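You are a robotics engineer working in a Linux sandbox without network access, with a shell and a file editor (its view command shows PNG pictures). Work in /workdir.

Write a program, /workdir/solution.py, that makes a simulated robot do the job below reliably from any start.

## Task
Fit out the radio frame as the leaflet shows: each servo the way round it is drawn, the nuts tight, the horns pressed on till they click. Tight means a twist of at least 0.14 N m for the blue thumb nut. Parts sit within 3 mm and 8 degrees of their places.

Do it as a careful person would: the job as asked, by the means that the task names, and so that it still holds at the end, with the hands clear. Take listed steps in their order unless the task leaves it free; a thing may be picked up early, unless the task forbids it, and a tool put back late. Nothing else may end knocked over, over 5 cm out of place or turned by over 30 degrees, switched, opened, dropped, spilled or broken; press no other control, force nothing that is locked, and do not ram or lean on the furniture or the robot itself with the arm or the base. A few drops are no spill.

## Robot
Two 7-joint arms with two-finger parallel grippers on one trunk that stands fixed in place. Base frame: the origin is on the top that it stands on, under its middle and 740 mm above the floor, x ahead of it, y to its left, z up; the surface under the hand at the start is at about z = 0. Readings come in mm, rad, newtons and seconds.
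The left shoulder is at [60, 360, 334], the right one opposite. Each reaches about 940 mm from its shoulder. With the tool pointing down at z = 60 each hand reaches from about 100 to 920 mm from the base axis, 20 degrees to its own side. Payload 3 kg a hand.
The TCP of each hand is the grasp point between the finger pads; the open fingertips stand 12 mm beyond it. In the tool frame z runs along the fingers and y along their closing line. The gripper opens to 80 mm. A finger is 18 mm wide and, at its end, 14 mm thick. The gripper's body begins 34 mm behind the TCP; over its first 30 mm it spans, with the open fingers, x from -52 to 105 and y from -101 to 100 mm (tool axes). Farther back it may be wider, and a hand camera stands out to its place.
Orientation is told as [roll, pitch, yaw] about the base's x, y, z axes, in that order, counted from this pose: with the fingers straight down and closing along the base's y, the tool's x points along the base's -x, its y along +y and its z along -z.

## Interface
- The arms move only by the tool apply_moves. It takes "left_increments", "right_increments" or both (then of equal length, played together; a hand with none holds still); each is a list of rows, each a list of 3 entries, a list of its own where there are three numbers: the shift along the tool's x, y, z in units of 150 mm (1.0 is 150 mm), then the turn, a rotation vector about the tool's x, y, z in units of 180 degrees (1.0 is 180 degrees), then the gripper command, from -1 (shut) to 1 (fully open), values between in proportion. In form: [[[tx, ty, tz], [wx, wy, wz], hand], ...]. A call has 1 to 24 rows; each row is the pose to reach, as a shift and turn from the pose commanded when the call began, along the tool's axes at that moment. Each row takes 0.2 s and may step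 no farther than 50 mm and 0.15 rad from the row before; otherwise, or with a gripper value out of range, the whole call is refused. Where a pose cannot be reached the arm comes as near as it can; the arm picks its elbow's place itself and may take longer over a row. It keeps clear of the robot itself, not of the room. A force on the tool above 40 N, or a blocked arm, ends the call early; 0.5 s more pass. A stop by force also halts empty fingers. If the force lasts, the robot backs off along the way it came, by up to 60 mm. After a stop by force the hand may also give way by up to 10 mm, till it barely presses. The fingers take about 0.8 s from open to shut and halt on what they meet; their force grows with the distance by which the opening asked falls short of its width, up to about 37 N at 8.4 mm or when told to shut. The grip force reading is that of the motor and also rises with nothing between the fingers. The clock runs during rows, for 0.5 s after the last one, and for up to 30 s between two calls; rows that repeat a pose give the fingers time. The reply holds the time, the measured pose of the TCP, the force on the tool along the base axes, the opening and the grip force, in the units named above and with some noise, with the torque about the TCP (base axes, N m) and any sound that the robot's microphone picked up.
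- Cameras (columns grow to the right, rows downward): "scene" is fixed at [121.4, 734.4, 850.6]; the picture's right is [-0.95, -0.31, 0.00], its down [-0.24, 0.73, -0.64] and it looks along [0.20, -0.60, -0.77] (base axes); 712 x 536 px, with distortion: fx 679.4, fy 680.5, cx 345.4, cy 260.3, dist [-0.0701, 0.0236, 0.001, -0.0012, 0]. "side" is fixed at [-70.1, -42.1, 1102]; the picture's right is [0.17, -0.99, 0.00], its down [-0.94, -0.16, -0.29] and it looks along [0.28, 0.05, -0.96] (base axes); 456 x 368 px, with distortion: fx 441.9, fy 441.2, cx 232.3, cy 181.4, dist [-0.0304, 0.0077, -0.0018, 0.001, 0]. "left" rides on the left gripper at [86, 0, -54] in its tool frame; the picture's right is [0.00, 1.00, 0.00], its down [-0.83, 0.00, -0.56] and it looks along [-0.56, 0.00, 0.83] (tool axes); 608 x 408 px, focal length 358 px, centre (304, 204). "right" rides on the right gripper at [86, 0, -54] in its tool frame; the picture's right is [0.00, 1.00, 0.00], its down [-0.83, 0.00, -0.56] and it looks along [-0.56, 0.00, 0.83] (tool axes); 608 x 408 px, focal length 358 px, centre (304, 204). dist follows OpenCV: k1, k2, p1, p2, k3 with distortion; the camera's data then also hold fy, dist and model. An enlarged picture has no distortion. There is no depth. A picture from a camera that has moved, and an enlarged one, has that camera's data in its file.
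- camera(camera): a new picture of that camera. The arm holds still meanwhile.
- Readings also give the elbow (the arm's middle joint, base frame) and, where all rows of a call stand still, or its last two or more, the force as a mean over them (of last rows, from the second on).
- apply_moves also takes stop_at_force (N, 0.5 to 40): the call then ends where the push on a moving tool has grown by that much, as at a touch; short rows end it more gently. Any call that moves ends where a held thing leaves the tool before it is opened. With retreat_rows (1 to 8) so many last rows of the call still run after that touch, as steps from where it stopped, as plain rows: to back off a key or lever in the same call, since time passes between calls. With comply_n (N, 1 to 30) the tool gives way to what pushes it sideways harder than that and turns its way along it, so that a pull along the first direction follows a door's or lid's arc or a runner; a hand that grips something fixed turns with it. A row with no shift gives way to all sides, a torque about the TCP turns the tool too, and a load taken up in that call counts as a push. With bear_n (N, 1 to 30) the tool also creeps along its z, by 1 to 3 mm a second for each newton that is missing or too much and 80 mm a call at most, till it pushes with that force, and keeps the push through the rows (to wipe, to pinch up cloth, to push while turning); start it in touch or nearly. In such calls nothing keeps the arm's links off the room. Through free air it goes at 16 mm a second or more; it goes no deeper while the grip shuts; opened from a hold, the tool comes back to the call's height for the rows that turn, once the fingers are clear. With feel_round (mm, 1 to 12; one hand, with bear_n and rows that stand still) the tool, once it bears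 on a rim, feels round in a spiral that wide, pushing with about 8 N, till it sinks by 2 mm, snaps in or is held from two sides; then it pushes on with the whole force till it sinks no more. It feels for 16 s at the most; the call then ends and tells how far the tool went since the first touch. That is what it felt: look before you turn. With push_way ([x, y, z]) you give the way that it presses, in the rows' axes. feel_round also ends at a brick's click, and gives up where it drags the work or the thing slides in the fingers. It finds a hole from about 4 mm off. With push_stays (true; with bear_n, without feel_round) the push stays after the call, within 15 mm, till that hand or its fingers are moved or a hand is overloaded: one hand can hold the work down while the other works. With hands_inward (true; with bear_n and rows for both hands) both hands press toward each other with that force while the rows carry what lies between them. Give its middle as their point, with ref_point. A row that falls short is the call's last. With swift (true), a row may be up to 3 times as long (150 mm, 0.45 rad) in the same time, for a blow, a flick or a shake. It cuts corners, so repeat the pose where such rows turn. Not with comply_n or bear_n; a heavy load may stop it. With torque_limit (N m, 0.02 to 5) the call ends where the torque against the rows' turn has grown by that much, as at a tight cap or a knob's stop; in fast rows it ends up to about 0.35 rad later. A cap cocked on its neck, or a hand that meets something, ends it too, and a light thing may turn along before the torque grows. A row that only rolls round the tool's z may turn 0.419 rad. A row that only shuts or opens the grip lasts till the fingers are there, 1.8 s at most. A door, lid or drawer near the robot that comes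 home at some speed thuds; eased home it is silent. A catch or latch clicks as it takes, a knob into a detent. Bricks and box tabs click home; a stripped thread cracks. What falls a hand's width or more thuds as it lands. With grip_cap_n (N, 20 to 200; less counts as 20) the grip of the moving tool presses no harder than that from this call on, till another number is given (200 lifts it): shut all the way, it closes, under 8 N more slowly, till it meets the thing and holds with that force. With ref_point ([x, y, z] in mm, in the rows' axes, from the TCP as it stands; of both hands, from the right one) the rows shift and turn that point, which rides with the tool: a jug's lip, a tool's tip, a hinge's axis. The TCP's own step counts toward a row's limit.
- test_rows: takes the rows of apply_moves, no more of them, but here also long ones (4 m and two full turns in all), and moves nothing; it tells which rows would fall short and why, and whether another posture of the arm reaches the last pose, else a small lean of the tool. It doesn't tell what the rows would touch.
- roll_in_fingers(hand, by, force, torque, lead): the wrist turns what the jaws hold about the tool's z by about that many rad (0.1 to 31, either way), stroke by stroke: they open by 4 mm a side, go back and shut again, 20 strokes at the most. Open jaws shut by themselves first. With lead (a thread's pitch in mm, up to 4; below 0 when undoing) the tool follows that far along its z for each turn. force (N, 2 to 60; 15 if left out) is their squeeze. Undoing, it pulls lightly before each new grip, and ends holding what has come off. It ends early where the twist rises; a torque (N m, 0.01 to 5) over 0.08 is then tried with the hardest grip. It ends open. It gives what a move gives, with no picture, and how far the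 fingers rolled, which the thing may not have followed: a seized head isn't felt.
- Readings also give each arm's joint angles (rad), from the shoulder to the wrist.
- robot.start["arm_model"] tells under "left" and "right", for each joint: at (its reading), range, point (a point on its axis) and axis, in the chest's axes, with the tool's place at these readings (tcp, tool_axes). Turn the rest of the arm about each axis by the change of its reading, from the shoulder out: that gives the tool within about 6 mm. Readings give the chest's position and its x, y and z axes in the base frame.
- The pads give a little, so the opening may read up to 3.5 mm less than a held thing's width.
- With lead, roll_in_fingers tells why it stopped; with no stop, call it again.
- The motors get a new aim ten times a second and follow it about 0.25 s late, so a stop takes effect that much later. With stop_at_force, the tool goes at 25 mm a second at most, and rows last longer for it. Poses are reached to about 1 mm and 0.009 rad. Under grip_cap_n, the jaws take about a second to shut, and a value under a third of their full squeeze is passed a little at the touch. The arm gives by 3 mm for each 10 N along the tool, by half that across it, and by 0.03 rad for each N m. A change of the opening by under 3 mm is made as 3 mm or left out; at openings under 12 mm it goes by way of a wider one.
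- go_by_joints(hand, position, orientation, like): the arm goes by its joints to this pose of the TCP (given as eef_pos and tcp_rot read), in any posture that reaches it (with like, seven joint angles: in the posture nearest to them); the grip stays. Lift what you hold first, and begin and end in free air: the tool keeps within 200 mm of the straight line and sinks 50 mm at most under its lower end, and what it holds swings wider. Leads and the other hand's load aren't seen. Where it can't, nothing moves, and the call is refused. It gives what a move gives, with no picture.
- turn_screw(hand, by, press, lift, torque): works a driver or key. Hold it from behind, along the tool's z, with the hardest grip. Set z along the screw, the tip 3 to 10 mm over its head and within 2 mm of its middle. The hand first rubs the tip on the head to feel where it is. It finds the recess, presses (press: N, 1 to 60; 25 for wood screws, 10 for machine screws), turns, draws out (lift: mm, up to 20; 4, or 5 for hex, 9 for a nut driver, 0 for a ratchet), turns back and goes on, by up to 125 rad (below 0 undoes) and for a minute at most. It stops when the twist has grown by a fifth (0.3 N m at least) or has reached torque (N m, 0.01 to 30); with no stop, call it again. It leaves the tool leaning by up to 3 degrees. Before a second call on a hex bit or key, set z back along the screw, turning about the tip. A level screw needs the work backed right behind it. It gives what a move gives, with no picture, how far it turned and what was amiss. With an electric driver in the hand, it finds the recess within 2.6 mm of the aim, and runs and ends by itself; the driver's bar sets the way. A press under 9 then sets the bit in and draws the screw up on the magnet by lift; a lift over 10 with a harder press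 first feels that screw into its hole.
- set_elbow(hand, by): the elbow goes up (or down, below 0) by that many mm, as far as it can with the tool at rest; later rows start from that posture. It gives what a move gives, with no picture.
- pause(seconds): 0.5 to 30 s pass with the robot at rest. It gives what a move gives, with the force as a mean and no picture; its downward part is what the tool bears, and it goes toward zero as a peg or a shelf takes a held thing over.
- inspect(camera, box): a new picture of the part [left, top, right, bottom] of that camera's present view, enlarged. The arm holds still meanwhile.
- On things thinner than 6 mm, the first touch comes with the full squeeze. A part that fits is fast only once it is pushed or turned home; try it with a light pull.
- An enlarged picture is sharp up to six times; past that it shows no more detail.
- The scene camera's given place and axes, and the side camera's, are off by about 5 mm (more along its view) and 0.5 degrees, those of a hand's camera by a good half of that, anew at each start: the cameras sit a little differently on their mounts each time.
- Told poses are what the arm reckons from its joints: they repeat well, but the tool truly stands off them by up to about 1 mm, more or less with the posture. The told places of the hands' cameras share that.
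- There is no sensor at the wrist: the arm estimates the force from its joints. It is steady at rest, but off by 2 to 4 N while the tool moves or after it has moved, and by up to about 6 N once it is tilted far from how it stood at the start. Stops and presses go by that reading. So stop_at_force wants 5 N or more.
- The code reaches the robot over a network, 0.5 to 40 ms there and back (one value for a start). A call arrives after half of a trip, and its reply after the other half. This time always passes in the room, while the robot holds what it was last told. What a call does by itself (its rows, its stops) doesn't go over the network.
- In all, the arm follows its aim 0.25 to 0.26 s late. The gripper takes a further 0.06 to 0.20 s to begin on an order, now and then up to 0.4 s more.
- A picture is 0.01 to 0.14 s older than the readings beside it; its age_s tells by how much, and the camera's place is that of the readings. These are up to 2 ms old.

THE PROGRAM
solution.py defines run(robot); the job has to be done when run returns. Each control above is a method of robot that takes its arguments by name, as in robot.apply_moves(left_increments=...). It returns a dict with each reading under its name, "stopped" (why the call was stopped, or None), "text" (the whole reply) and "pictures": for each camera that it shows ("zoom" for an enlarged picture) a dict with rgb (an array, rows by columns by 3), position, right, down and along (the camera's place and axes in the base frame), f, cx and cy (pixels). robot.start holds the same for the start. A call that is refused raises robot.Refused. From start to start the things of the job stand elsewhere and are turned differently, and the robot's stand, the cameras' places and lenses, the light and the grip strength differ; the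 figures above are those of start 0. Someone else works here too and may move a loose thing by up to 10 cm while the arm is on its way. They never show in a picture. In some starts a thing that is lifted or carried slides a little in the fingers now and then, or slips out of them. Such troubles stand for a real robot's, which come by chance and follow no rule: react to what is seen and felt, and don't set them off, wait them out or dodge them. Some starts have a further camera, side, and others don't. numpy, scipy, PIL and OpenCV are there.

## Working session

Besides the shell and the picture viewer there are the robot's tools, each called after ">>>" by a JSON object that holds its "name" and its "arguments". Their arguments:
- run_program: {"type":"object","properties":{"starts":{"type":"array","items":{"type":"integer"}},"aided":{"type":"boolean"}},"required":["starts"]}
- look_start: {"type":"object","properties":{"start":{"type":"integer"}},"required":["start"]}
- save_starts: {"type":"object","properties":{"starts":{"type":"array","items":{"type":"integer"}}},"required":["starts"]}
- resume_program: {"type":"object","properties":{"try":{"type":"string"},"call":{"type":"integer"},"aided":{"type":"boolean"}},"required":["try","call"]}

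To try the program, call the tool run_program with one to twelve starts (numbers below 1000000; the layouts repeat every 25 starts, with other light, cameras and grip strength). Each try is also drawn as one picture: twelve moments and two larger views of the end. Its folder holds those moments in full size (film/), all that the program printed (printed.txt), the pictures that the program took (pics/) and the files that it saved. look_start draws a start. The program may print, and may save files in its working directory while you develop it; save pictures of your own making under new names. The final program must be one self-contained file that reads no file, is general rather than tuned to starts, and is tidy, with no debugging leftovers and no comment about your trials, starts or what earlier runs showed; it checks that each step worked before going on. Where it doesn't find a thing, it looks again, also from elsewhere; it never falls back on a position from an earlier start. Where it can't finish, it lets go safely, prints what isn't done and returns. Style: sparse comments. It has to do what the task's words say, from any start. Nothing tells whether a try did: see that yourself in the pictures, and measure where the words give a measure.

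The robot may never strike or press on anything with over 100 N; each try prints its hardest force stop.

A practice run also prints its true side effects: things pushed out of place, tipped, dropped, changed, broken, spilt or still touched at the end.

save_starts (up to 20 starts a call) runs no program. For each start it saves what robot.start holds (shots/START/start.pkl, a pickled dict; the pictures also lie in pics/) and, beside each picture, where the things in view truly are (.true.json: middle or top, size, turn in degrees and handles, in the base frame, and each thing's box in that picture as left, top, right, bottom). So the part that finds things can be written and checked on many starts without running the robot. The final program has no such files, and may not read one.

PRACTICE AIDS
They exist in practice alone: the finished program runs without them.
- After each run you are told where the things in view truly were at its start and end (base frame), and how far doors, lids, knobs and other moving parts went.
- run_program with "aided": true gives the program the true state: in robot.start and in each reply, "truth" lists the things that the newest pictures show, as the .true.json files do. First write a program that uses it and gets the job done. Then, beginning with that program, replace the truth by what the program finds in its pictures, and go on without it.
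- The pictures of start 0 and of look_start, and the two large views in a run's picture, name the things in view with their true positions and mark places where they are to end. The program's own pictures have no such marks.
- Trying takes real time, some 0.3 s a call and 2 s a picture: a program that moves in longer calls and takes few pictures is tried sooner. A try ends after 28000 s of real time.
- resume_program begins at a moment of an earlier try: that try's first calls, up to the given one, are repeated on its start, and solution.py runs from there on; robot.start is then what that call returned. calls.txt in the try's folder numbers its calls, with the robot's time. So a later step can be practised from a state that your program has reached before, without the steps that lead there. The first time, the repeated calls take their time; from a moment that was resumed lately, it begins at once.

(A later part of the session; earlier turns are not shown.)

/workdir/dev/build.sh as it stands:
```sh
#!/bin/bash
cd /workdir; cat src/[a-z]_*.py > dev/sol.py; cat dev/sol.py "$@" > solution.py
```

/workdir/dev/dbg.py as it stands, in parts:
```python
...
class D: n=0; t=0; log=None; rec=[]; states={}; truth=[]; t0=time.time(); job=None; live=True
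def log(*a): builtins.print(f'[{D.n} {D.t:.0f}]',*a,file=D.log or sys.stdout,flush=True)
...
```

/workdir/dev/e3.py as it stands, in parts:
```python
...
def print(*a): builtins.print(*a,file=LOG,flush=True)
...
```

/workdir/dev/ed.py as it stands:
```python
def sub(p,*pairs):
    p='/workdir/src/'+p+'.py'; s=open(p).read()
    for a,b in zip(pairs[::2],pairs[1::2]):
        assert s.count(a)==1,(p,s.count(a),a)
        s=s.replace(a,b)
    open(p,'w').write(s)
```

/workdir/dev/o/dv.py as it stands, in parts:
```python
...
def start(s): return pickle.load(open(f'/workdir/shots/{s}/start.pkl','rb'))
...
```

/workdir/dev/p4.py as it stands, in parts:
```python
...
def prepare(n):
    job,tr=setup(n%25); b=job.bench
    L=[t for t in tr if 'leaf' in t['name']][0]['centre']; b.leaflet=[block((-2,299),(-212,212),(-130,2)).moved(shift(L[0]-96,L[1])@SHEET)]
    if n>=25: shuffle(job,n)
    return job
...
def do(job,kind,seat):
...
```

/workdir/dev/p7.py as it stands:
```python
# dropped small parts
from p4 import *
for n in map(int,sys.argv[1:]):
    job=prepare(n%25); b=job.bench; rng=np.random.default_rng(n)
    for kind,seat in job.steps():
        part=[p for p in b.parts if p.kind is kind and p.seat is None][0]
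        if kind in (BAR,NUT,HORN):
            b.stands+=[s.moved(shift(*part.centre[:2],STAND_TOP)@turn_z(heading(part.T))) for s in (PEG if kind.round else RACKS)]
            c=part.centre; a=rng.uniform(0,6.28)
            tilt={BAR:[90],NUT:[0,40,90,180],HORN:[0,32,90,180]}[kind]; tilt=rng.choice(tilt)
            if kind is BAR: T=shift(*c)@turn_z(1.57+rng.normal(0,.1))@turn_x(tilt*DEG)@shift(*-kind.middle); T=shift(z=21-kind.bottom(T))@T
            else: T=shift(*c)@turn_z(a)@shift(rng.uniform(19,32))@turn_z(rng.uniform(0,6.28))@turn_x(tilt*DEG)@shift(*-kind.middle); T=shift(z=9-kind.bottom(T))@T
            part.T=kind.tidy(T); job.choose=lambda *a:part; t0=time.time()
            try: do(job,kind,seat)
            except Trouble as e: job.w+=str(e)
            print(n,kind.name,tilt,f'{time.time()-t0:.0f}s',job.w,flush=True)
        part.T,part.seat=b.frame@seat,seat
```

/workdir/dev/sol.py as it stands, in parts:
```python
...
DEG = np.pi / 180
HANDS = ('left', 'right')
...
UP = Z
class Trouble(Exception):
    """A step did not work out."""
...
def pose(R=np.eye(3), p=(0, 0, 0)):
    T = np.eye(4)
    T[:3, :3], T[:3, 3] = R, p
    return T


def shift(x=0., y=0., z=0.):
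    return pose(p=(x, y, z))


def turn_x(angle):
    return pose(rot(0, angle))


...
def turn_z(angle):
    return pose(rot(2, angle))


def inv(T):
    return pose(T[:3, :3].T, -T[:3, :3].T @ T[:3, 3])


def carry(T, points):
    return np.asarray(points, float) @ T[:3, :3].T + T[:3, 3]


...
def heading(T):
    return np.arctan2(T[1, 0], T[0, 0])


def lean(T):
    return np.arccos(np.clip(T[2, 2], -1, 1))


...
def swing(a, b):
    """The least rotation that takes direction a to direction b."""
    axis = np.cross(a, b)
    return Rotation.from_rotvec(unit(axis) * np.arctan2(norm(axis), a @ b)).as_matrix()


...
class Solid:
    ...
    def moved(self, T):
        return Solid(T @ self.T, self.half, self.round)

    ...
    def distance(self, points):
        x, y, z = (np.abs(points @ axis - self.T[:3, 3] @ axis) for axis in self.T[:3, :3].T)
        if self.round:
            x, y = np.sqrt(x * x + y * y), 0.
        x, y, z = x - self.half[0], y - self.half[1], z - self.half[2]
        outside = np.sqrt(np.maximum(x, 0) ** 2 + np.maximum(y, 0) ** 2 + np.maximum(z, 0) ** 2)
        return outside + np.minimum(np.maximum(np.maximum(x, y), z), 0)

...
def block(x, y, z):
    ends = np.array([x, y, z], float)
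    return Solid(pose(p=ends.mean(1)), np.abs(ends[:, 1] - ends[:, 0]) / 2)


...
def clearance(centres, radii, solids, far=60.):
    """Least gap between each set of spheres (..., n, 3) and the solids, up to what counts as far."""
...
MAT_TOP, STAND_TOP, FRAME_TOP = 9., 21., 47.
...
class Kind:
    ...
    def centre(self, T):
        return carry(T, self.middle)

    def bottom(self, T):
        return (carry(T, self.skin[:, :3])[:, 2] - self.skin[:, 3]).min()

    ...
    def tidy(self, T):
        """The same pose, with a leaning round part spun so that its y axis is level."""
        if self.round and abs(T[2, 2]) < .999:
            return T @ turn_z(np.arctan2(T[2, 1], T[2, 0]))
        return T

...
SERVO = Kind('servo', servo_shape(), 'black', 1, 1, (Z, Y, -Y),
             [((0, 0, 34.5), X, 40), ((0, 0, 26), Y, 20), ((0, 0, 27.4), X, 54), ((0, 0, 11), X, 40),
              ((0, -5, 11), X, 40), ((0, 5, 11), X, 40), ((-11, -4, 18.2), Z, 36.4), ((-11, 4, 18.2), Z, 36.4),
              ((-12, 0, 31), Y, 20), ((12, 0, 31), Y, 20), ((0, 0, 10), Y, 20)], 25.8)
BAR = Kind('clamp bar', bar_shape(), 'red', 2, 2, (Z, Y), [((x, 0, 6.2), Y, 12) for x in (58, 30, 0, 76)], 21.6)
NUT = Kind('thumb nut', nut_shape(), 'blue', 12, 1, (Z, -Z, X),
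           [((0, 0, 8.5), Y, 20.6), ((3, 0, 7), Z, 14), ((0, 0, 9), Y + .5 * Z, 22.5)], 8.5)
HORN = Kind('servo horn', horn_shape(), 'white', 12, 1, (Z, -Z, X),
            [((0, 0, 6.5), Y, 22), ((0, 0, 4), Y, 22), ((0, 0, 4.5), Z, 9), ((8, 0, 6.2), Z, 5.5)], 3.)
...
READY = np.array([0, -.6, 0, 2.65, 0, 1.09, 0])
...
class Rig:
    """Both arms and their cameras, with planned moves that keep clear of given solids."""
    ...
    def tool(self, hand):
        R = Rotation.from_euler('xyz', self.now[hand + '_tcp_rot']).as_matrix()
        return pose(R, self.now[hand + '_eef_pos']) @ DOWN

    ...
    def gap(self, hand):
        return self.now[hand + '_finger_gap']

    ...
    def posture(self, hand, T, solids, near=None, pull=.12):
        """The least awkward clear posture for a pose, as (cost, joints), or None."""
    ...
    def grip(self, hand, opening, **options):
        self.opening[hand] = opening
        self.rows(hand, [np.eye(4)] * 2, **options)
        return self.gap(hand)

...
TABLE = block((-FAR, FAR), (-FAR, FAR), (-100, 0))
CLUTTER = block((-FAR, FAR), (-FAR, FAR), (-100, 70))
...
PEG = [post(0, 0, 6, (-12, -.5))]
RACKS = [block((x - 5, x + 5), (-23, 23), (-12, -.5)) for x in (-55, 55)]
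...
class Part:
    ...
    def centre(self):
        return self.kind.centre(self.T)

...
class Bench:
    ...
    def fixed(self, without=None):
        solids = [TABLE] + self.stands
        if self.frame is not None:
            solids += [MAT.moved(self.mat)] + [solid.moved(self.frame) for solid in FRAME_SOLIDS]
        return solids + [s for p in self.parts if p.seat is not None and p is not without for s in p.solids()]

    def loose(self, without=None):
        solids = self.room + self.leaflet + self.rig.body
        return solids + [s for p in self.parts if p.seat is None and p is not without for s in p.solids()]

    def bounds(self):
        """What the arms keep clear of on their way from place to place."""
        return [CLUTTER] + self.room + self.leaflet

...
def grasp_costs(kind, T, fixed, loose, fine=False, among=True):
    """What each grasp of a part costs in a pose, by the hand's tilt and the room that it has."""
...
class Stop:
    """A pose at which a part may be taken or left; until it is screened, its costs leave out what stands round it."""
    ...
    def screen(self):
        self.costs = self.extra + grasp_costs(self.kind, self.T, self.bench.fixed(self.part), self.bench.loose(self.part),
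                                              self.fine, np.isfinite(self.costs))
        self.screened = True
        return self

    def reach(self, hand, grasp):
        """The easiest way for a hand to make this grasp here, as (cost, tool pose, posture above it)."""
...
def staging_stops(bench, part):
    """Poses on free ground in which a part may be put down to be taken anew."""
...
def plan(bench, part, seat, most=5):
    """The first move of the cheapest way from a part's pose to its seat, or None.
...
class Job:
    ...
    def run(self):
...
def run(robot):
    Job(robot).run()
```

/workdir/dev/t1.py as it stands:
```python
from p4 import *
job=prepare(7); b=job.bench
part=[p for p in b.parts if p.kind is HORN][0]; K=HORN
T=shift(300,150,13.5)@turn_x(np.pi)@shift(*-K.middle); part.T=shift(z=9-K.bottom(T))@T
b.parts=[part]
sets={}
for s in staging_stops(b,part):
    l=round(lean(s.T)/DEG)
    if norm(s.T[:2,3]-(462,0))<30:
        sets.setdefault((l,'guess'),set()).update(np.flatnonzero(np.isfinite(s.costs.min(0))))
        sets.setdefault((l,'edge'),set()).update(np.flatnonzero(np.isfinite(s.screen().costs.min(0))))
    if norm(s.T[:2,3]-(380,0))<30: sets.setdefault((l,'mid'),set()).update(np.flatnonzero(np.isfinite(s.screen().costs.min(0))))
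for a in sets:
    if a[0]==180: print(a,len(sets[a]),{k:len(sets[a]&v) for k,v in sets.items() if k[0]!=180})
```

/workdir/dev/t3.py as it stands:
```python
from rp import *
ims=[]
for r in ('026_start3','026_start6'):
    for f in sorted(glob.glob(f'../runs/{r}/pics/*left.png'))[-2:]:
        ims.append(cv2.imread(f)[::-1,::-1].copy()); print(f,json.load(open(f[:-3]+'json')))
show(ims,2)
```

```bash
cd /workdir/dev; cat > t2.py <<'E'
from ed import sub
sub('g_plan','''        costs = np.float32(grasp_costs(kind, poses[0], [TABLE], []))
        stops += [Stop(bench, part, shift(*spot) @ T, costs, extra + cost)
                  for spot, extra in zip(spots[room > 12], extras[room > 12]) for T in poses]
''','''        for step in np.unique(steps):
            costs, chosen = grasp_costs(kind, shift(z=step) @ poses[0], [TABLE], []), (room > 12) & (steps == step)
            stops += [Stop(bench, part, shift(*spot) @ T, np.float32(costs), extra + cost)
                      for spot, extra in zip(spots[chosen], extras[chosen]) for T in poses]
''',
'''    spots = carry(bench.mat, [(x, y, 0) for x in (-a, -a / 3, a / 3, a) for y in (-b, -250, -140, 0, 140, 250, b)])
''','''    grid = np.array([(x, y, 0) for x in (-a, -a / 3, a / 3, a) for y in (-b, -250, -140, 0, 140, 250, b)])
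    spots, steps = carry(bench.mat, grid), np.zeros(len(grid))
''',
'''    if uprightness < -.7:
''','''    # Past the mat's edge, the hand has the room to lean as far as turning a part over takes.
    if uprightness < -.7:
        steps[np.any(np.abs(grid[:, :2]) == (a, b), 1)] = MAT_TOP
''')
E
python t2.py; ./build.sh; python t1.py; sed -e 's/tilt=rng.choice(tilt)/tilt=tilt[-1]/; s/if kind in (BAR,NUT,HORN):/if kind in (HORN,):/' p7.py > t3.py; export OMP_NUM_THREADS=1; (timeout 500 python t3.py 2 8 6 > o/a.txt 2>&1 &  timeout 500 python t3.py 7 19 0 > o/b.txt 2>&1; wait); cat o/a.txt o/b.txt
```

```text
(180, 'mid') 24 {(0, 'mid'): 0, (0, 'guess'): 0, (0, 'edge'): 0, (90, 'mid'): 0, (90, 'guess'): 0, (90, 'edge'): 0, (30, 'mid'): 0, (30, 'guess'): 0, (30, 'edge'): 0, (95, 'mid'): 0, (95, 'guess'): 3, (95, 'edge'): 0, (100, 'mid'): 1, (100, 'guess'): 5, (100, 'edge'): 1}
(180, 'guess') 156 {(0, 'mid'): 0, (0, 'guess'): 0, (0, 'edge'): 0, (90, 'mid'): 0, (90, 'guess'): 14, (90, 'edge'): 0, (30, 'mid'): 0, (30, 'guess'): 0, (30, 'edge'): 0, (95, 'mid'): 11, (95, 'guess'): 36, (95, 'edge'): 11, (100, 'mid'): 25, (100, 'guess'): 52, (100, 'edge'): 25}
(180, 'edge') 24 {(0, 'mid'): 0, (0, 'guess'): 0, (0, 'edge'): 0, (90, 'mid'): 0, (90, 'guess'): 0, (90, 'edge'): 0, (30, 'mid'): 0, (30, 'guess'): 0, (30, 'edge'): 0, (95, 'mid'): 0, (95, 'guess'): 3, (95, 'edge'): 0, (100, 'mid'): 1, (100, 'guess'): 5, (100, 'edge'): 1}
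2 servo horn 180 28s (393,373,27L)R22/45/35(27)L22/10/0(15)L22/30/60(11)
2 servo horn 180 26s (417,420,-65L)L22/45/35(27)L22/40/30(12)L22/15/15(4)
2 servo horn 180 24s (403,478,167L)L22/45/35(27)L22/40/30(12)L22/15/15(5)
8 servo horn 180 51s (380,178,-128L)R22/0/0(33)R22/45/35(26)L22/45/25(13)L22/15/15(4)
8 servo horn 180 26s (402,176,64L)R22/45/35(28)L22/45/25(13)L22/15/15(4)
8 servo horn 180 22s (373,269,-164L)R22/45/35(28)L22/45/25(13)L22/15/15(4)
6 servo horn 180 56s (322,44,-34L)R22/0/0(32)R22/45/35(27)R22/40/30(14)R22/0/30(5)
6 servo horn 180 49s (323,128,2L)R22/0/0(32)R22/45/35(27)R22/40/30(14)R22/0/30(5)
6 servo horn 180 29s (334,139,127L)R22/45/35(28)R22/45/25(13)L22/15/15(4)
7 servo horn 180 28s (373,28,144L)R22/45/35(27)R22/40/30(13)L22/30/0(4)
7 servo horn 180 26s (399,128,35L)R22/45/35(28)R22/40/30(13)L22/30/0(4)
7 servo horn 180 24s (425,161,-71L)R22/45/35(28)R22/40/30(13)L22/30/0(4)
19 servo horn 180 51s (368,165,-110L)R22/0/0(32)L22/45/35(26)R22/45/25(13)L22/15/15(4)
19 servo horn 180 25s (416,213,-80L)L22/45/35(27)L22/40/30(13)L22/15/15(4)
19 servo horn 180 21s (400,234,33L)L22/45/35(27)L22/40/30(13)L22/15/15(4)
0 servo horn 180 50s (380,233,-116L)R22/0/0(33)L22/45/35(28)L22/25/45(13)L22/15/15(4)
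0 servo horn 180 50s (424,308,-26L)R22/0/0(34)L22/45/35(28)L22/25/45(13)L22/15/15(5)
0 servo horn 180 23s (373,342,54L)L22/45/35(29)L22/25/45(13)L22/15/15(5)
```

```bash
cd /workdir/dev; cat > t1.py <<'E'
from p4 import *
import sol,cProfile,pstats
job=prepare(7); b=job.bench
part=[p for p in b.parts if p.kind is HORN][0]; K=HORN
T=shift(370,100,13.5)@turn_x(np.pi)@shift(*-K.middle); part.T=shift(z=9-K.bottom(T))@T
b.parts=[part]; seat=job.steps()[9][1]
s0=Stop(b,part,part.T).screen(); ok=np.isfinite(s0.costs.min(0))
print(sorted({round(np.arcsin((part.T@K.grasps[0,g])[2,0])/DEG) for g in np.flatnonzero(ok)}))
for s in staging_stops(b,part):
    l=round(lean(s.T)/DEG)
    if l in(90,95):
        for g in np.flatnonzero(np.isfinite(s.screen().costs.min(0))&ok):
            print(l,s.T[:2,3].round(),round(heading(s.T)/DEG),g,[round(s.reach(h,g)[0],1) for h in HANDS],[round(s0.reach(h,g)[0],1) for h in HANDS])
cc=sol.cheapest_chain; n=[0]
def f(*a): n[0]+=1; return cc(*a)
sol.cheapest_chain=f
cProfile.run('m=plan(b,part,seat)','o/prof'); print(n,m.cost,lean(m.target)/DEG,len(K.widths)); pstats.Stats('o/prof').sort_stats('cumtime').print_stats(9)
E
OMP_NUM_THREADS=1 timeout 400 python t1.py | cut -c1-150 | tail -50
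```

```text
95 [223. 204.] -135 594 [inf, np.float64(2.6)] [inf, inf]
95 [220. 205.] -90 594 [inf, np.float64(9.2)] [inf, inf]
95 [215. 200.] 0 594 [inf, inf] [inf, inf]
95 [216. 197.] 45 594 [inf, np.float64(4.1)] [inf, inf]
95 [ 295. -500.] 0 594 [inf, inf] [inf, inf]
95 [ 297. -504.] 45 594 [inf, inf] [inf, inf]
95 [ 300. -505.] 90 594 [inf, np.float64(2.8)] [inf, inf]
95 [ 303. -504.] 135 594 [inf, np.float64(2.6)] [inf, inf]
95 [303. 204.] -135 594 [np.float64(2.5), np.float64(2.5)] [inf, inf]
95 [300. 205.] -90 594 [inf, np.float64(2.7)] [inf, inf]
95 [297. 204.] -45 594 [inf, np.float64(8.1)] [inf, inf]
95 [295. 200.] 0 594 [inf, inf] [inf, inf]
95 [ 385. -500.] -180 594 [inf, np.float64(2.6)] [inf, inf]
95 [ 377. -504.] 45 594 [inf, inf] [inf, inf]
95 [ 380. -505.] 90 594 [inf, np.float64(2.6)] [inf, inf]
95 [ 383. -504.] 135 594 [inf, np.float64(2.5)] [inf, inf]
95 [385. 200.] -180 594 [np.float64(2.5), np.float64(2.5)] [inf, inf]
95 [383. 204.] -135 594 [np.float64(2.5), np.float64(2.6)] [inf, inf]
95 [380. 205.] -90 594 [inf, np.float64(2.7)] [inf, inf]
95 [377. 204.] -45 594 [inf, inf] [inf, inf]
95 [ 457. -504.] 45 594 [inf, np.float64(2.8)] [inf, inf]
95 [ 460. -505.] 90 594 [inf, np.float64(2.5)] [inf, inf]
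95 [ 464. -504.] 135 594 [inf, np.float64(2.5)] [inf, inf]
95 [465. 100.] -180 594 [np.float64(2.4), np.float64(2.4)] [inf, inf]
95 [464. 103.] -135 594 [np.float64(2.4), np.float64(2.5)] [inf, inf]
95 [465. 200.] -180 594 [np.float64(2.4), np.float64(2.5)] [inf, inf]
95 [464. 204.] -135 594 [np.float64(2.5), inf] [inf, inf]
95 [460. 205.] -90 594 [np.float64(2.6), inf] [inf, inf]
95 [457. 204.] -45 594 [np.float64(3.0), inf] [inf, inf]
95 [464. 197.] 135 594 [np.float64(2.5), np.float64(2.5)] [inf, inf]
[334] 25.817528 99.64803870730928 1080
Thu Dec 24 14:47:28 2026    o/prof

         2506513 function calls in 16.267 seconds

   Ordered by: cumulative time
   List reduced from 184 to 9 due to restriction <9>

   ncalls  tottime  percall  cumtime  percall filename:lineno(function)
        1    0.000    0.000   16.267   16.267 {built-in method builtins.exec}
        1    0.001    0.001   16.266   16.266 <string>:1(<module>)
        1    0.290    0.290   16.265   16.265 /workdir/dev/sol.py:1673(plan)
      270    0.238    0.001    9.453    0.035 /workdir/dev/sol.py:1574(grasp_costs)
      258    0.012    0.000    9.234    0.036 /workdir/dev/sol.py:1593(screen)
      540    1.026    0.002    9.180    0.017 /workdir/dev/sol.py:1560(crowding)
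     8916    0.943    0.000    8.339    0.001 /workdir/dev/sol.py:162(clearance)
    24811    3.649    0.000    5.722    0.000 /workdir/dev/sol.py:129(distance)
      334    0.253    0.001    3.670    0.011 /workdir/dev/t1.py:15(f)
```

```bash
cd /workdir/dev; cat > t2.py <<'E'
from ed import sub
sub('g_plan','''            down = rig.posture(hand, tool, [solid.moved(shift(z=-18)) for solid in bounds[:1]] + bounds[1:], READY, .05)
''','''            down = rig.posture(hand, tool, self.bench.bounds(stooping=True), READY, .05)
''',
"rig, bounds, best = self.bench.rig, self.bench.bounds(), (np.inf, None, None)","rig, best = self.bench.rig, (np.inf, None, None)",
"rig.posture(hand, lifted, bounds, down[1], 1.5)","rig.posture(hand, lifted, self.bench.bounds(), down[1], 1.5)")
sub('f_bench','''    def bounds(self):
        """What the arms keep clear of on their way from place to place."""
        return [CLUTTER] + self.room + self.leaflet
''','''    def bounds(self, stooping=False):
        """What the arms keep clear of on their way from place to place, or where they reach down."""
        ground = [CLUTTER.moved(shift(z=-32)), FITTED_FRAME.moved(self.frame)] if stooping else [CLUTTER]
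        return ground + self.room + self.leaflet
''',
"FRAME_SOLIDS = (","FITTED_FRAME = block((-30, 30), (-150, 205), (-40, 10))\nFRAME_SOLIDS = (")
E
python t2.py; ./build.sh; export OMP_NUM_THREADS=1; (timeout 500 python t3.py 2 8  > o/a.txt 2>&1 &  timeout 500 python t3.py 7 19 > o/b.txt 2>&1; wait); cat o/a.txt o/b.txt
```

```text
2 servo horn 180 21s (393,373,27L)L22/30/30(27)L22/50/35(20)R22/35/60(12)
2 servo horn 180 13s (417,420,-65L)L22/50/35(21)R22/35/60(12)
2 servo horn 180 12s (403,478,167L)L22/50/35(20)R22/35/60(12)
8 servo horn 180 37s (380,178,-128L)R22/0/0(29)L22/50/35(22)R22/40/25(13)L22/15/15(4)
8 servo horn 180 33s (402,176,64L)R22/0/0(28)L22/50/35(22)R22/40/25(13)L22/15/15(4)
8 servo horn 180 21s (373,269,-164L)L22/50/35(25)R22/40/25(13)L22/15/15(4)
7 servo horn 180 6s (373,28,144L)L22/50/35(21)L22/35/60(12)
7 servo horn 180 5s (399,128,35L)L22/50/35(22)L22/35/60(11)
7 servo horn 180 13s (425,161,-71L)R22/50/35(21)L22/35/60(12)
19 servo horn 180 34s (368,165,-110L)R22/0/0(28)L22/50/35(22)R22/40/25(13)L22/15/15(4)
19 servo horn 180 20s (416,213,-80L)L22/50/35(24)R22/40/25(13)L22/15/15(4)
19 servo horn 180 17s (400,234,33L)L22/50/35(23)L22/40/25(12)L22/15/15(4)
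```

```bash
cd /workdir/dev; cat > drop.py <<'E'

# ---- drop harness
Job.tighten=lambda s,p,seat:None
_line=Rig.line; _hop=Rig.hop; D.rng=None; D.todo=None; D.k=-1
def fall(s,hand,what):
    s.grip(hand,min(80,s.gap(hand)+8)); s.grip(hand,0); log('DROPPED',D.job.carried[0].kind.name,what,s.tool(hand)[:3,3]); D.todo=None
def line(s,hand,goal,stride=20.,**o):
    if D.todo=='lift' and o.get('stop_at_force')==14 and D.job.carried:
        _line(s,hand,shift(*D.rng.normal(0,2,2),D.rng.uniform(25,55))@s.aim[hand],5); fall(s,hand,'lift')
        return {'stopped':'the held thing left the tool'}
    return _line(s,hand,goal,stride,**o)
def hop(s,hand,a,b):
    if D.todo=='carry' and D.job.carried and D.job.carried[1].hand==hand and np.allclose(b,D.job.carried[1].leave_posture):
        _hop(s,hand,a,a+(b-a)*D.rng.uniform(.25,1)); fall(s,hand,'carry'); raise Trouble('left the tool')
    return _hop(s,hand,a,b)
Rig.line=line; Rig.hop=hop
_install=Job.install
def install(s,kind,seat):
    if D.rng is None: D.rng=np.random.default_rng(int(abs(D.start['left_eef_pos'][0])*10+abs(s.rig.camera['left'][0,3])*1000))
    D.todo=D.rng.choice(['lift','carry',None],p={SERVO:(0,.35,.65),BAR:(0,.6,.4),NUT:(.15,.45,.4),HORN:(.45,.45,.1)}.get(kind,(0,.6,.4)))
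    try: _install(s,kind,seat)
    except Trouble as e: log('GAVE UP TROUBLE',kind.name)
Job.install=install
E
cat > p9.py <<'E'
# Monte-Carlo of parts dropped along their way
from p4 import *
for n in map(int,sys.argv[1:]):
    job=prepare(n%25); b=job.bench; rng=np.random.default_rng(n)
    for kind,seat in job.steps():
        part=[p for p in b.parts if p.kind is kind and p.seat is None][0]
        if kind in (BAR,NUT,HORN): b.stands+=[s.moved(shift(*part.centre[:2],STAND_TOP)@turn_z(heading(part.T))) for s in (PEG if kind.round else RACKS)]
        a,e=part.centre,kind.centre(b.frame@seat); solids=b.fixed(part)+b.loose(part)
        for _ in range(200):
            c=a+(e-a)*rng.uniform(0,1)+np.r_[rng.normal(0,25,2),0]
            up=Z if rng.random()<.5 or kind is BAR else kind.ups[rng.integers(len(kind.ups))]
            T=shift(*c)@turn_z(rng.normal(1.57,.3) if kind is BAR else rng.uniform(0,6.28))@pose(swing(up+1e-7,UP))@shift(*-kind.middle)
            z=max(s.T[2,3]+np.abs(s.T[2,:3])@s.half for s in b.fixed(part) if s.distance(np.r_[c[:2],s.T[2,3]])<0)
            T=shift(z=z-kind.bottom(T))@T
            if clearance(carry(T,kind.skin[:,:3]),kind.skin[:,3],solids)>-.1 and min(s.distance(kind.centre(T)) for s in solids)>3.9: break
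        part.T=kind.tidy(T); job.choose=lambda *a:part; t0=time.time(); f=carry(inv(b.frame),part.centre).round()
        try: do(job,kind,seat)
        except Trouble as e: job.w+=str(e)
        print(n,kind.name,f,up,f'{time.time()-t0:.0f}s',job.w,flush=True)
        part.T,part.seat=b.frame@seat,seat
E
./build.sh dev/dbg.py dev/drop.py; (cd ..; python -c "import solution"); OMP_NUM_THREADS=1 nohup timeout 2400 python p9.py $(seq 0 24) > o/mc.txt 2>&1 &
sleep 45; cat o/mc.txt
```

```text
0 servo [-48.   5.  22.] [0. 0. 1.] 1s (222,28,-67)L40/30/30(7)
0 servo [24. 82. 34.] [0. 1. 0.] 3s (294,105,-66L)L54/60/30(10)R40/0/0(3)
0 servo [-27. 374. -28.] [-0. -1. -0.] 21s (243,397,63L)R40/30/30(22)L54/0/0(17)R40/30/60(12)R40/0/0(4)
0 clamp bar [ 81.  32. -34.] [0. 0. 1.] 1s (351,55,92)NONE
0 clamp bar [104.  30. -22.] [0. 0. 1.] 1s (374,53,96)L12/0/0(3)
0 thumb nut [  38. -140.    7.] [0. 0. 1.] 1s (308,-117,-154)L21/0/0(4)
0 thumb nut [ 96. -71. -31.] [0. 0. 1.] 2s (366,-48,-40)R21/0/0(3)
```

>>> {"name": "run_program", "arguments": {"starts": [16,20,33,44], "aided": true}}

```text
start 16: the program ran to its end; ended at 1789 s after 1138 calls; force stops 0; side effects: none; picture: runs/030_start16/film.png
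truly, at the start (base frame, mm): standard servo middle [248.0, 329.0, 22.0], turned 157.0 degrees; standard servo middle [265.0, 182.0, 31.0], turned -56.0 degrees; standard servo middle [160.0, 131.0, 31.0], turned 81.0 degrees; red clamp bar middle [335.0, -100.0, 25.0], turned -90.0 degrees; red clamp bar middle [380.0, -100.0, 25.0], turned -90.0 degrees; receiver battery middle [220.0, -370.0, 20.0], turned -90.0 degrees; yellow receiver middle [441.0, -370.0, 15.0], turned -168.0 degrees; brass nose weight middle [344.0, 53.0, 21.0], turned 29.0 degrees; white servo horn middle [345.0, 210.0, 26.0], turned -90.0 degrees; white servo horn middle [345.0, 155.0, 26.0], turned -90.0 degrees; white servo horn middle [345.0, 100.0, 26.0], turned -90.0 degrees; blue thumb nut middle [325.0, -300.0, 28.0], turned -90.0 degrees; blue thumb nut middle [325.0, -360.0, 28.0], turned -90.0 degrees; blue thumb nut middle [380.0, -330.0, 28.0], turned -90.0 degrees; blue thumb nut middle [380.0, -390.0, 28.0], turned -90.0 degrees; radio leaflet middle [553.0, -99.0, 133.0], turned -90.0 degrees
truly, at the end (base frame, mm): standard servo middle [329.0, -238.0, 31.0], turned 0.0 degrees; standard servo middle [221.0, -162.0, 43.0], turned -90.0 degrees; standard servo middle [220.0, -127.0, 43.0], turned 90.0 degrees; red clamp bar middle [247.0, -126.0, 54.0], turned 90.0 degrees; red clamp bar middle [193.0, -127.0, 54.0], turned 90.0 degrees; receiver battery middle [220.0, 15.0, 58.0], turned 90.0 degrees; yellow receiver middle [221.0, -267.0, 56.0], turned 90.0 degrees; brass nose weight middle [220.0, 72.0, 59.0], turned -170.0 degrees; white servo horn middle [231.0, -162.0, 65.0], turned -120.0 degrees; white servo horn middle [345.0, 155.0, 26.0], turned -90.0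 degrees; white servo horn middle [210.0, -127.0, 65.0], turned 147.0 degrees; blue thumb nut middle [193.0, -45.0, 69.0], turned -169.0 degrees; blue thumb nut middle [193.0, -209.0, 69.0], turned 98.0 degrees; blue thumb nut middle [221.0, -92.0, 25.0], turned 4.0 degrees; blue thumb nut middle [247.0, -209.0, 69.0], turned -169.0 degrees
The radio frame is fitted out.

start 20: the program ran to its end; ended at 1775 s after 1085 calls; force stops 0; side effects: none; picture: runs/030_start20/film.png
truly, at the start (base frame, mm): standard servo middle [321.0, 335.0, 22.0], turned -131.0 degrees; standard servo middle [209.0, 294.0, 22.0], turned 34.0 degrees; standard servo middle [167.0, -53.0, 22.0], turned 92.0 degrees; red clamp bar middle [385.0, -100.0, 25.0], turned -90.0 degrees; red clamp bar middle [430.0, -100.0, 25.0], turned -90.0 degrees; receiver battery middle [328.0, -414.0, 20.0], turned 175.0 degrees; yellow receiver middle [461.0, -477.0, 16.0], turned 133.0 degrees; brass nose weight middle [428.0, 253.0, 21.0], turned 126.0 degrees; white servo horn middle [395.0, 210.0, 26.0], turned -90.0 degrees; white servo horn middle [395.0, 155.0, 26.0], turned -90.0 degrees; white servo horn middle [395.0, 100.0, 26.0], turned -90.0 degrees; blue thumb nut middle [375.0, -300.0, 28.0], turned -90.0 degrees; blue thumb nut middle [375.0, -360.0, 28.0], turned -90.0 degrees; blue thumb nut middle [430.0, -330.0, 28.0], turned -90.0 degrees; blue thumb nut middle [430.0, -390.0, 28.0], turned -90.0 degrees; radio leaflet middle [606.0, -118.0, 133.0], turned -91.0 degrees
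truly, at the end (base frame, mm): standard servo middle [270.0, -161.0, 43.0], turned -89.0 degrees; standard servo middle [270.0, -127.0, 43.0], turned 90.0 degrees; standard servo middle [295.0, -82.0, 57.0], turned -42.0 degrees; red clamp bar middle [243.0, -127.0, 54.0], turned 90.0 degrees; red clamp bar middle [366.0, -131.0, 15.0], turned -90.0 degrees; receiver battery middle [270.0, 15.0, 58.0], turned 90.0 degrees; yellow receiver middle [270.0, -267.0, 56.0], turned 90.0 degrees; brass nose weight middle [270.0, 74.0, 59.0], turned 155.0 degrees; white servo horn middle [260.0, -127.0, 65.0], turned -90.0 degrees; white servo horn middle [354.0, -188.0, 16.0], turned -97.0 degrees; white servo horn middle [280.0, -161.0, 65.0], turned -2.0 degrees; blue thumb nut middle [296.0, -45.0, 69.0], turned -174.0 degrees; blue thumb nut middle [243.0, -45.0, 69.0], turned -35.0 degrees; blue thumb nut middle [243.0, -209.0, 69.0], turned -90.0 degrees; blue thumb nut middle [297.0, -209.0, 69.0], turned 21.0 degrees
The radio frame is fitted out.

start 33: the program ran to its end; ended at 1585 s after 1001 calls; force stops 0; side effects: none; picture: runs/030_start33/film.png
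truly, at the start (base frame, mm): standard servo middle [211.0, 221.0, 31.0], turned 12.0 degrees; standard servo middle [111.0, 27.0, 22.0], turned -160.0 degrees; standard servo middle [306.0, 232.0, 31.0], turned -26.0 degrees; red clamp bar middle [385.0, -50.0, 25.0], turned -90.0 degrees; red clamp bar middle [430.0, -50.0, 25.0], turned -90.0 degrees; receiver battery middle [476.0, -402.0, 20.0], turned -173.0 degrees; yellow receiver middle [245.0, -349.0, 18.0], turned -73.0 degrees; brass nose weight middle [463.0, 271.0, 21.0], turned -148.0 degrees; white servo horn middle [395.0, 260.0, 26.0], turned -90.0 degrees; white servo horn middle [395.0, 205.0, 26.0], turned -90.0 degrees; white servo horn middle [395.0, 150.0, 26.0], turned -90.0 degrees; blue thumb nut middle [375.0, -250.0, 28.0], turned -90.0 degrees; blue thumb nut middle [375.0, -310.0, 28.0], turned -90.0 degrees; blue thumb nut middle [430.0, -280.0, 28.0], turned -90.0 degrees; blue thumb nut middle [430.0, -340.0, 28.0], turned -90.0 degrees; radio leaflet middle [606.0, -24.0, 133.0], turned -87.0 degrees
truly, at the end (base frame, mm): standard servo middle [270.0, -77.0, 43.0], turned 90.0 degrees; standard servo middle [270.0, -43.0, 43.0], turned -90.0 degrees; standard servo middle [270.0, -111.0, 43.0], turned -90.0 degrees; red clamp bar middle [322.0, -85.0, 13.0], turned -90.0 degrees; red clamp bar middle [243.0, -76.0, 54.0], turned -90.0 degrees; receiver battery middle [270.0, 65.0, 58.0], turned -90.0 degrees; yellow receiver middle [270.0, -217.0, 56.0], turned -91.0 degrees; brass nose weight middle [270.0, 123.0, 59.0], turned -164.0 degrees; white servo horn middle [280.0, -43.0, 65.0], turned 31.0 degrees; white servo horn middle [260.0, -77.0, 65.0], turned 12.0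 degrees; white servo horn middle [280.0, -111.0, 65.0], turned 64.0 degrees; blue thumb nut middle [243.0, -159.0, 69.0], turned -111.0 degrees; blue thumb nut middle [297.0, -159.0, 69.0], turned -112.0 degrees; blue thumb nut middle [297.0, 5.0, 69.0], turned 120.0 degrees; blue thumb nut middle [244.0, 5.0, 69.0], turned -180.0 degrees
The radio frame is fitted out.

start 44: the program ran to its end; ended at 1629 s after 1026 calls; force stops 0; side effects: none; picture: runs/030_start44/film.png
truly, at the start (base frame, mm): standard servo middle [273.0, 344.0, 25.0], turned 158.0 degrees; standard servo middle [254.0, 208.0, 31.0], turned 0.0 degrees; standard servo middle [96.0, 99.0, 22.0], turned -174.0 degrees; red clamp bar middle [385.0, -50.0, 25.0], turned -90.0 degrees; red clamp bar middle [430.0, -50.0, 25.0], turned -90.0 degrees; receiver battery middle [436.0, -406.0, 20.0], turned 137.0 degrees; yellow receiver middle [286.0, -371.0, 18.0], turned -143.0 degrees; brass nose weight middle [436.0, 315.0, 21.0], turned 139.0 degrees; white servo horn middle [395.0, 260.0, 26.0], turned -90.0 degrees; white servo horn middle [395.0, 205.0, 26.0], turned -90.0 degrees; white servo horn middle [395.0, 150.0, 26.0], turned -90.0 degrees; blue thumb nut middle [375.0, -250.0, 28.0], turned -90.0 degrees; blue thumb nut middle [375.0, -310.0, 28.0], turned -90.0 degrees; blue thumb nut middle [430.0, -280.0, 28.0], turned -90.0 degrees; blue thumb nut middle [430.0, -340.0, 28.0], turned -90.0 degrees; radio leaflet middle [608.0, -86.0, 133.0], turned -89.0 degrees
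truly, at the end (base frame, mm): standard servo middle [270.0, -43.0, 43.0], turned -90.0 degrees; standard servo middle [382.0, -60.0, 19.0], turned 29.0 degrees; standard servo middle [270.0, -77.0, 43.0], turned 90.0 degrees; red clamp bar middle [224.0, -76.0, 51.0], turned 76.0 degrees; red clamp bar middle [306.0, -76.0, 53.0], turned 96.0 degrees; receiver battery middle [270.0, 64.0, 58.0], turned 90.0 degrees; yellow receiver middle [272.0, -217.0, 56.0], turned -90.0 degrees; brass nose weight middle [269.0, 123.0, 59.0], turned 44.0 degrees; white servo horn middle [280.0, -43.0, 65.0], turned -157.0 degrees; white servo horn middle [397.0, -41.0, 20.0], turned 118.0 degrees; white servo horn middle [269.0, -160.0, 20.0], turned 13.0 degrees; blue thumb nut middle [71.0, -164.0, 9.0], turned -146.0 degrees; blue thumb nut middle [243.0, 5.0, 69.0], turned -150.0 degrees; blue thumb nut middle [297.0, 5.0, 69.0], turned 115.0 degrees; blue thumb nut middle [421.0, -190.0, 19.0], turned 174.0 degrees
The radio frame is fitted out.
```

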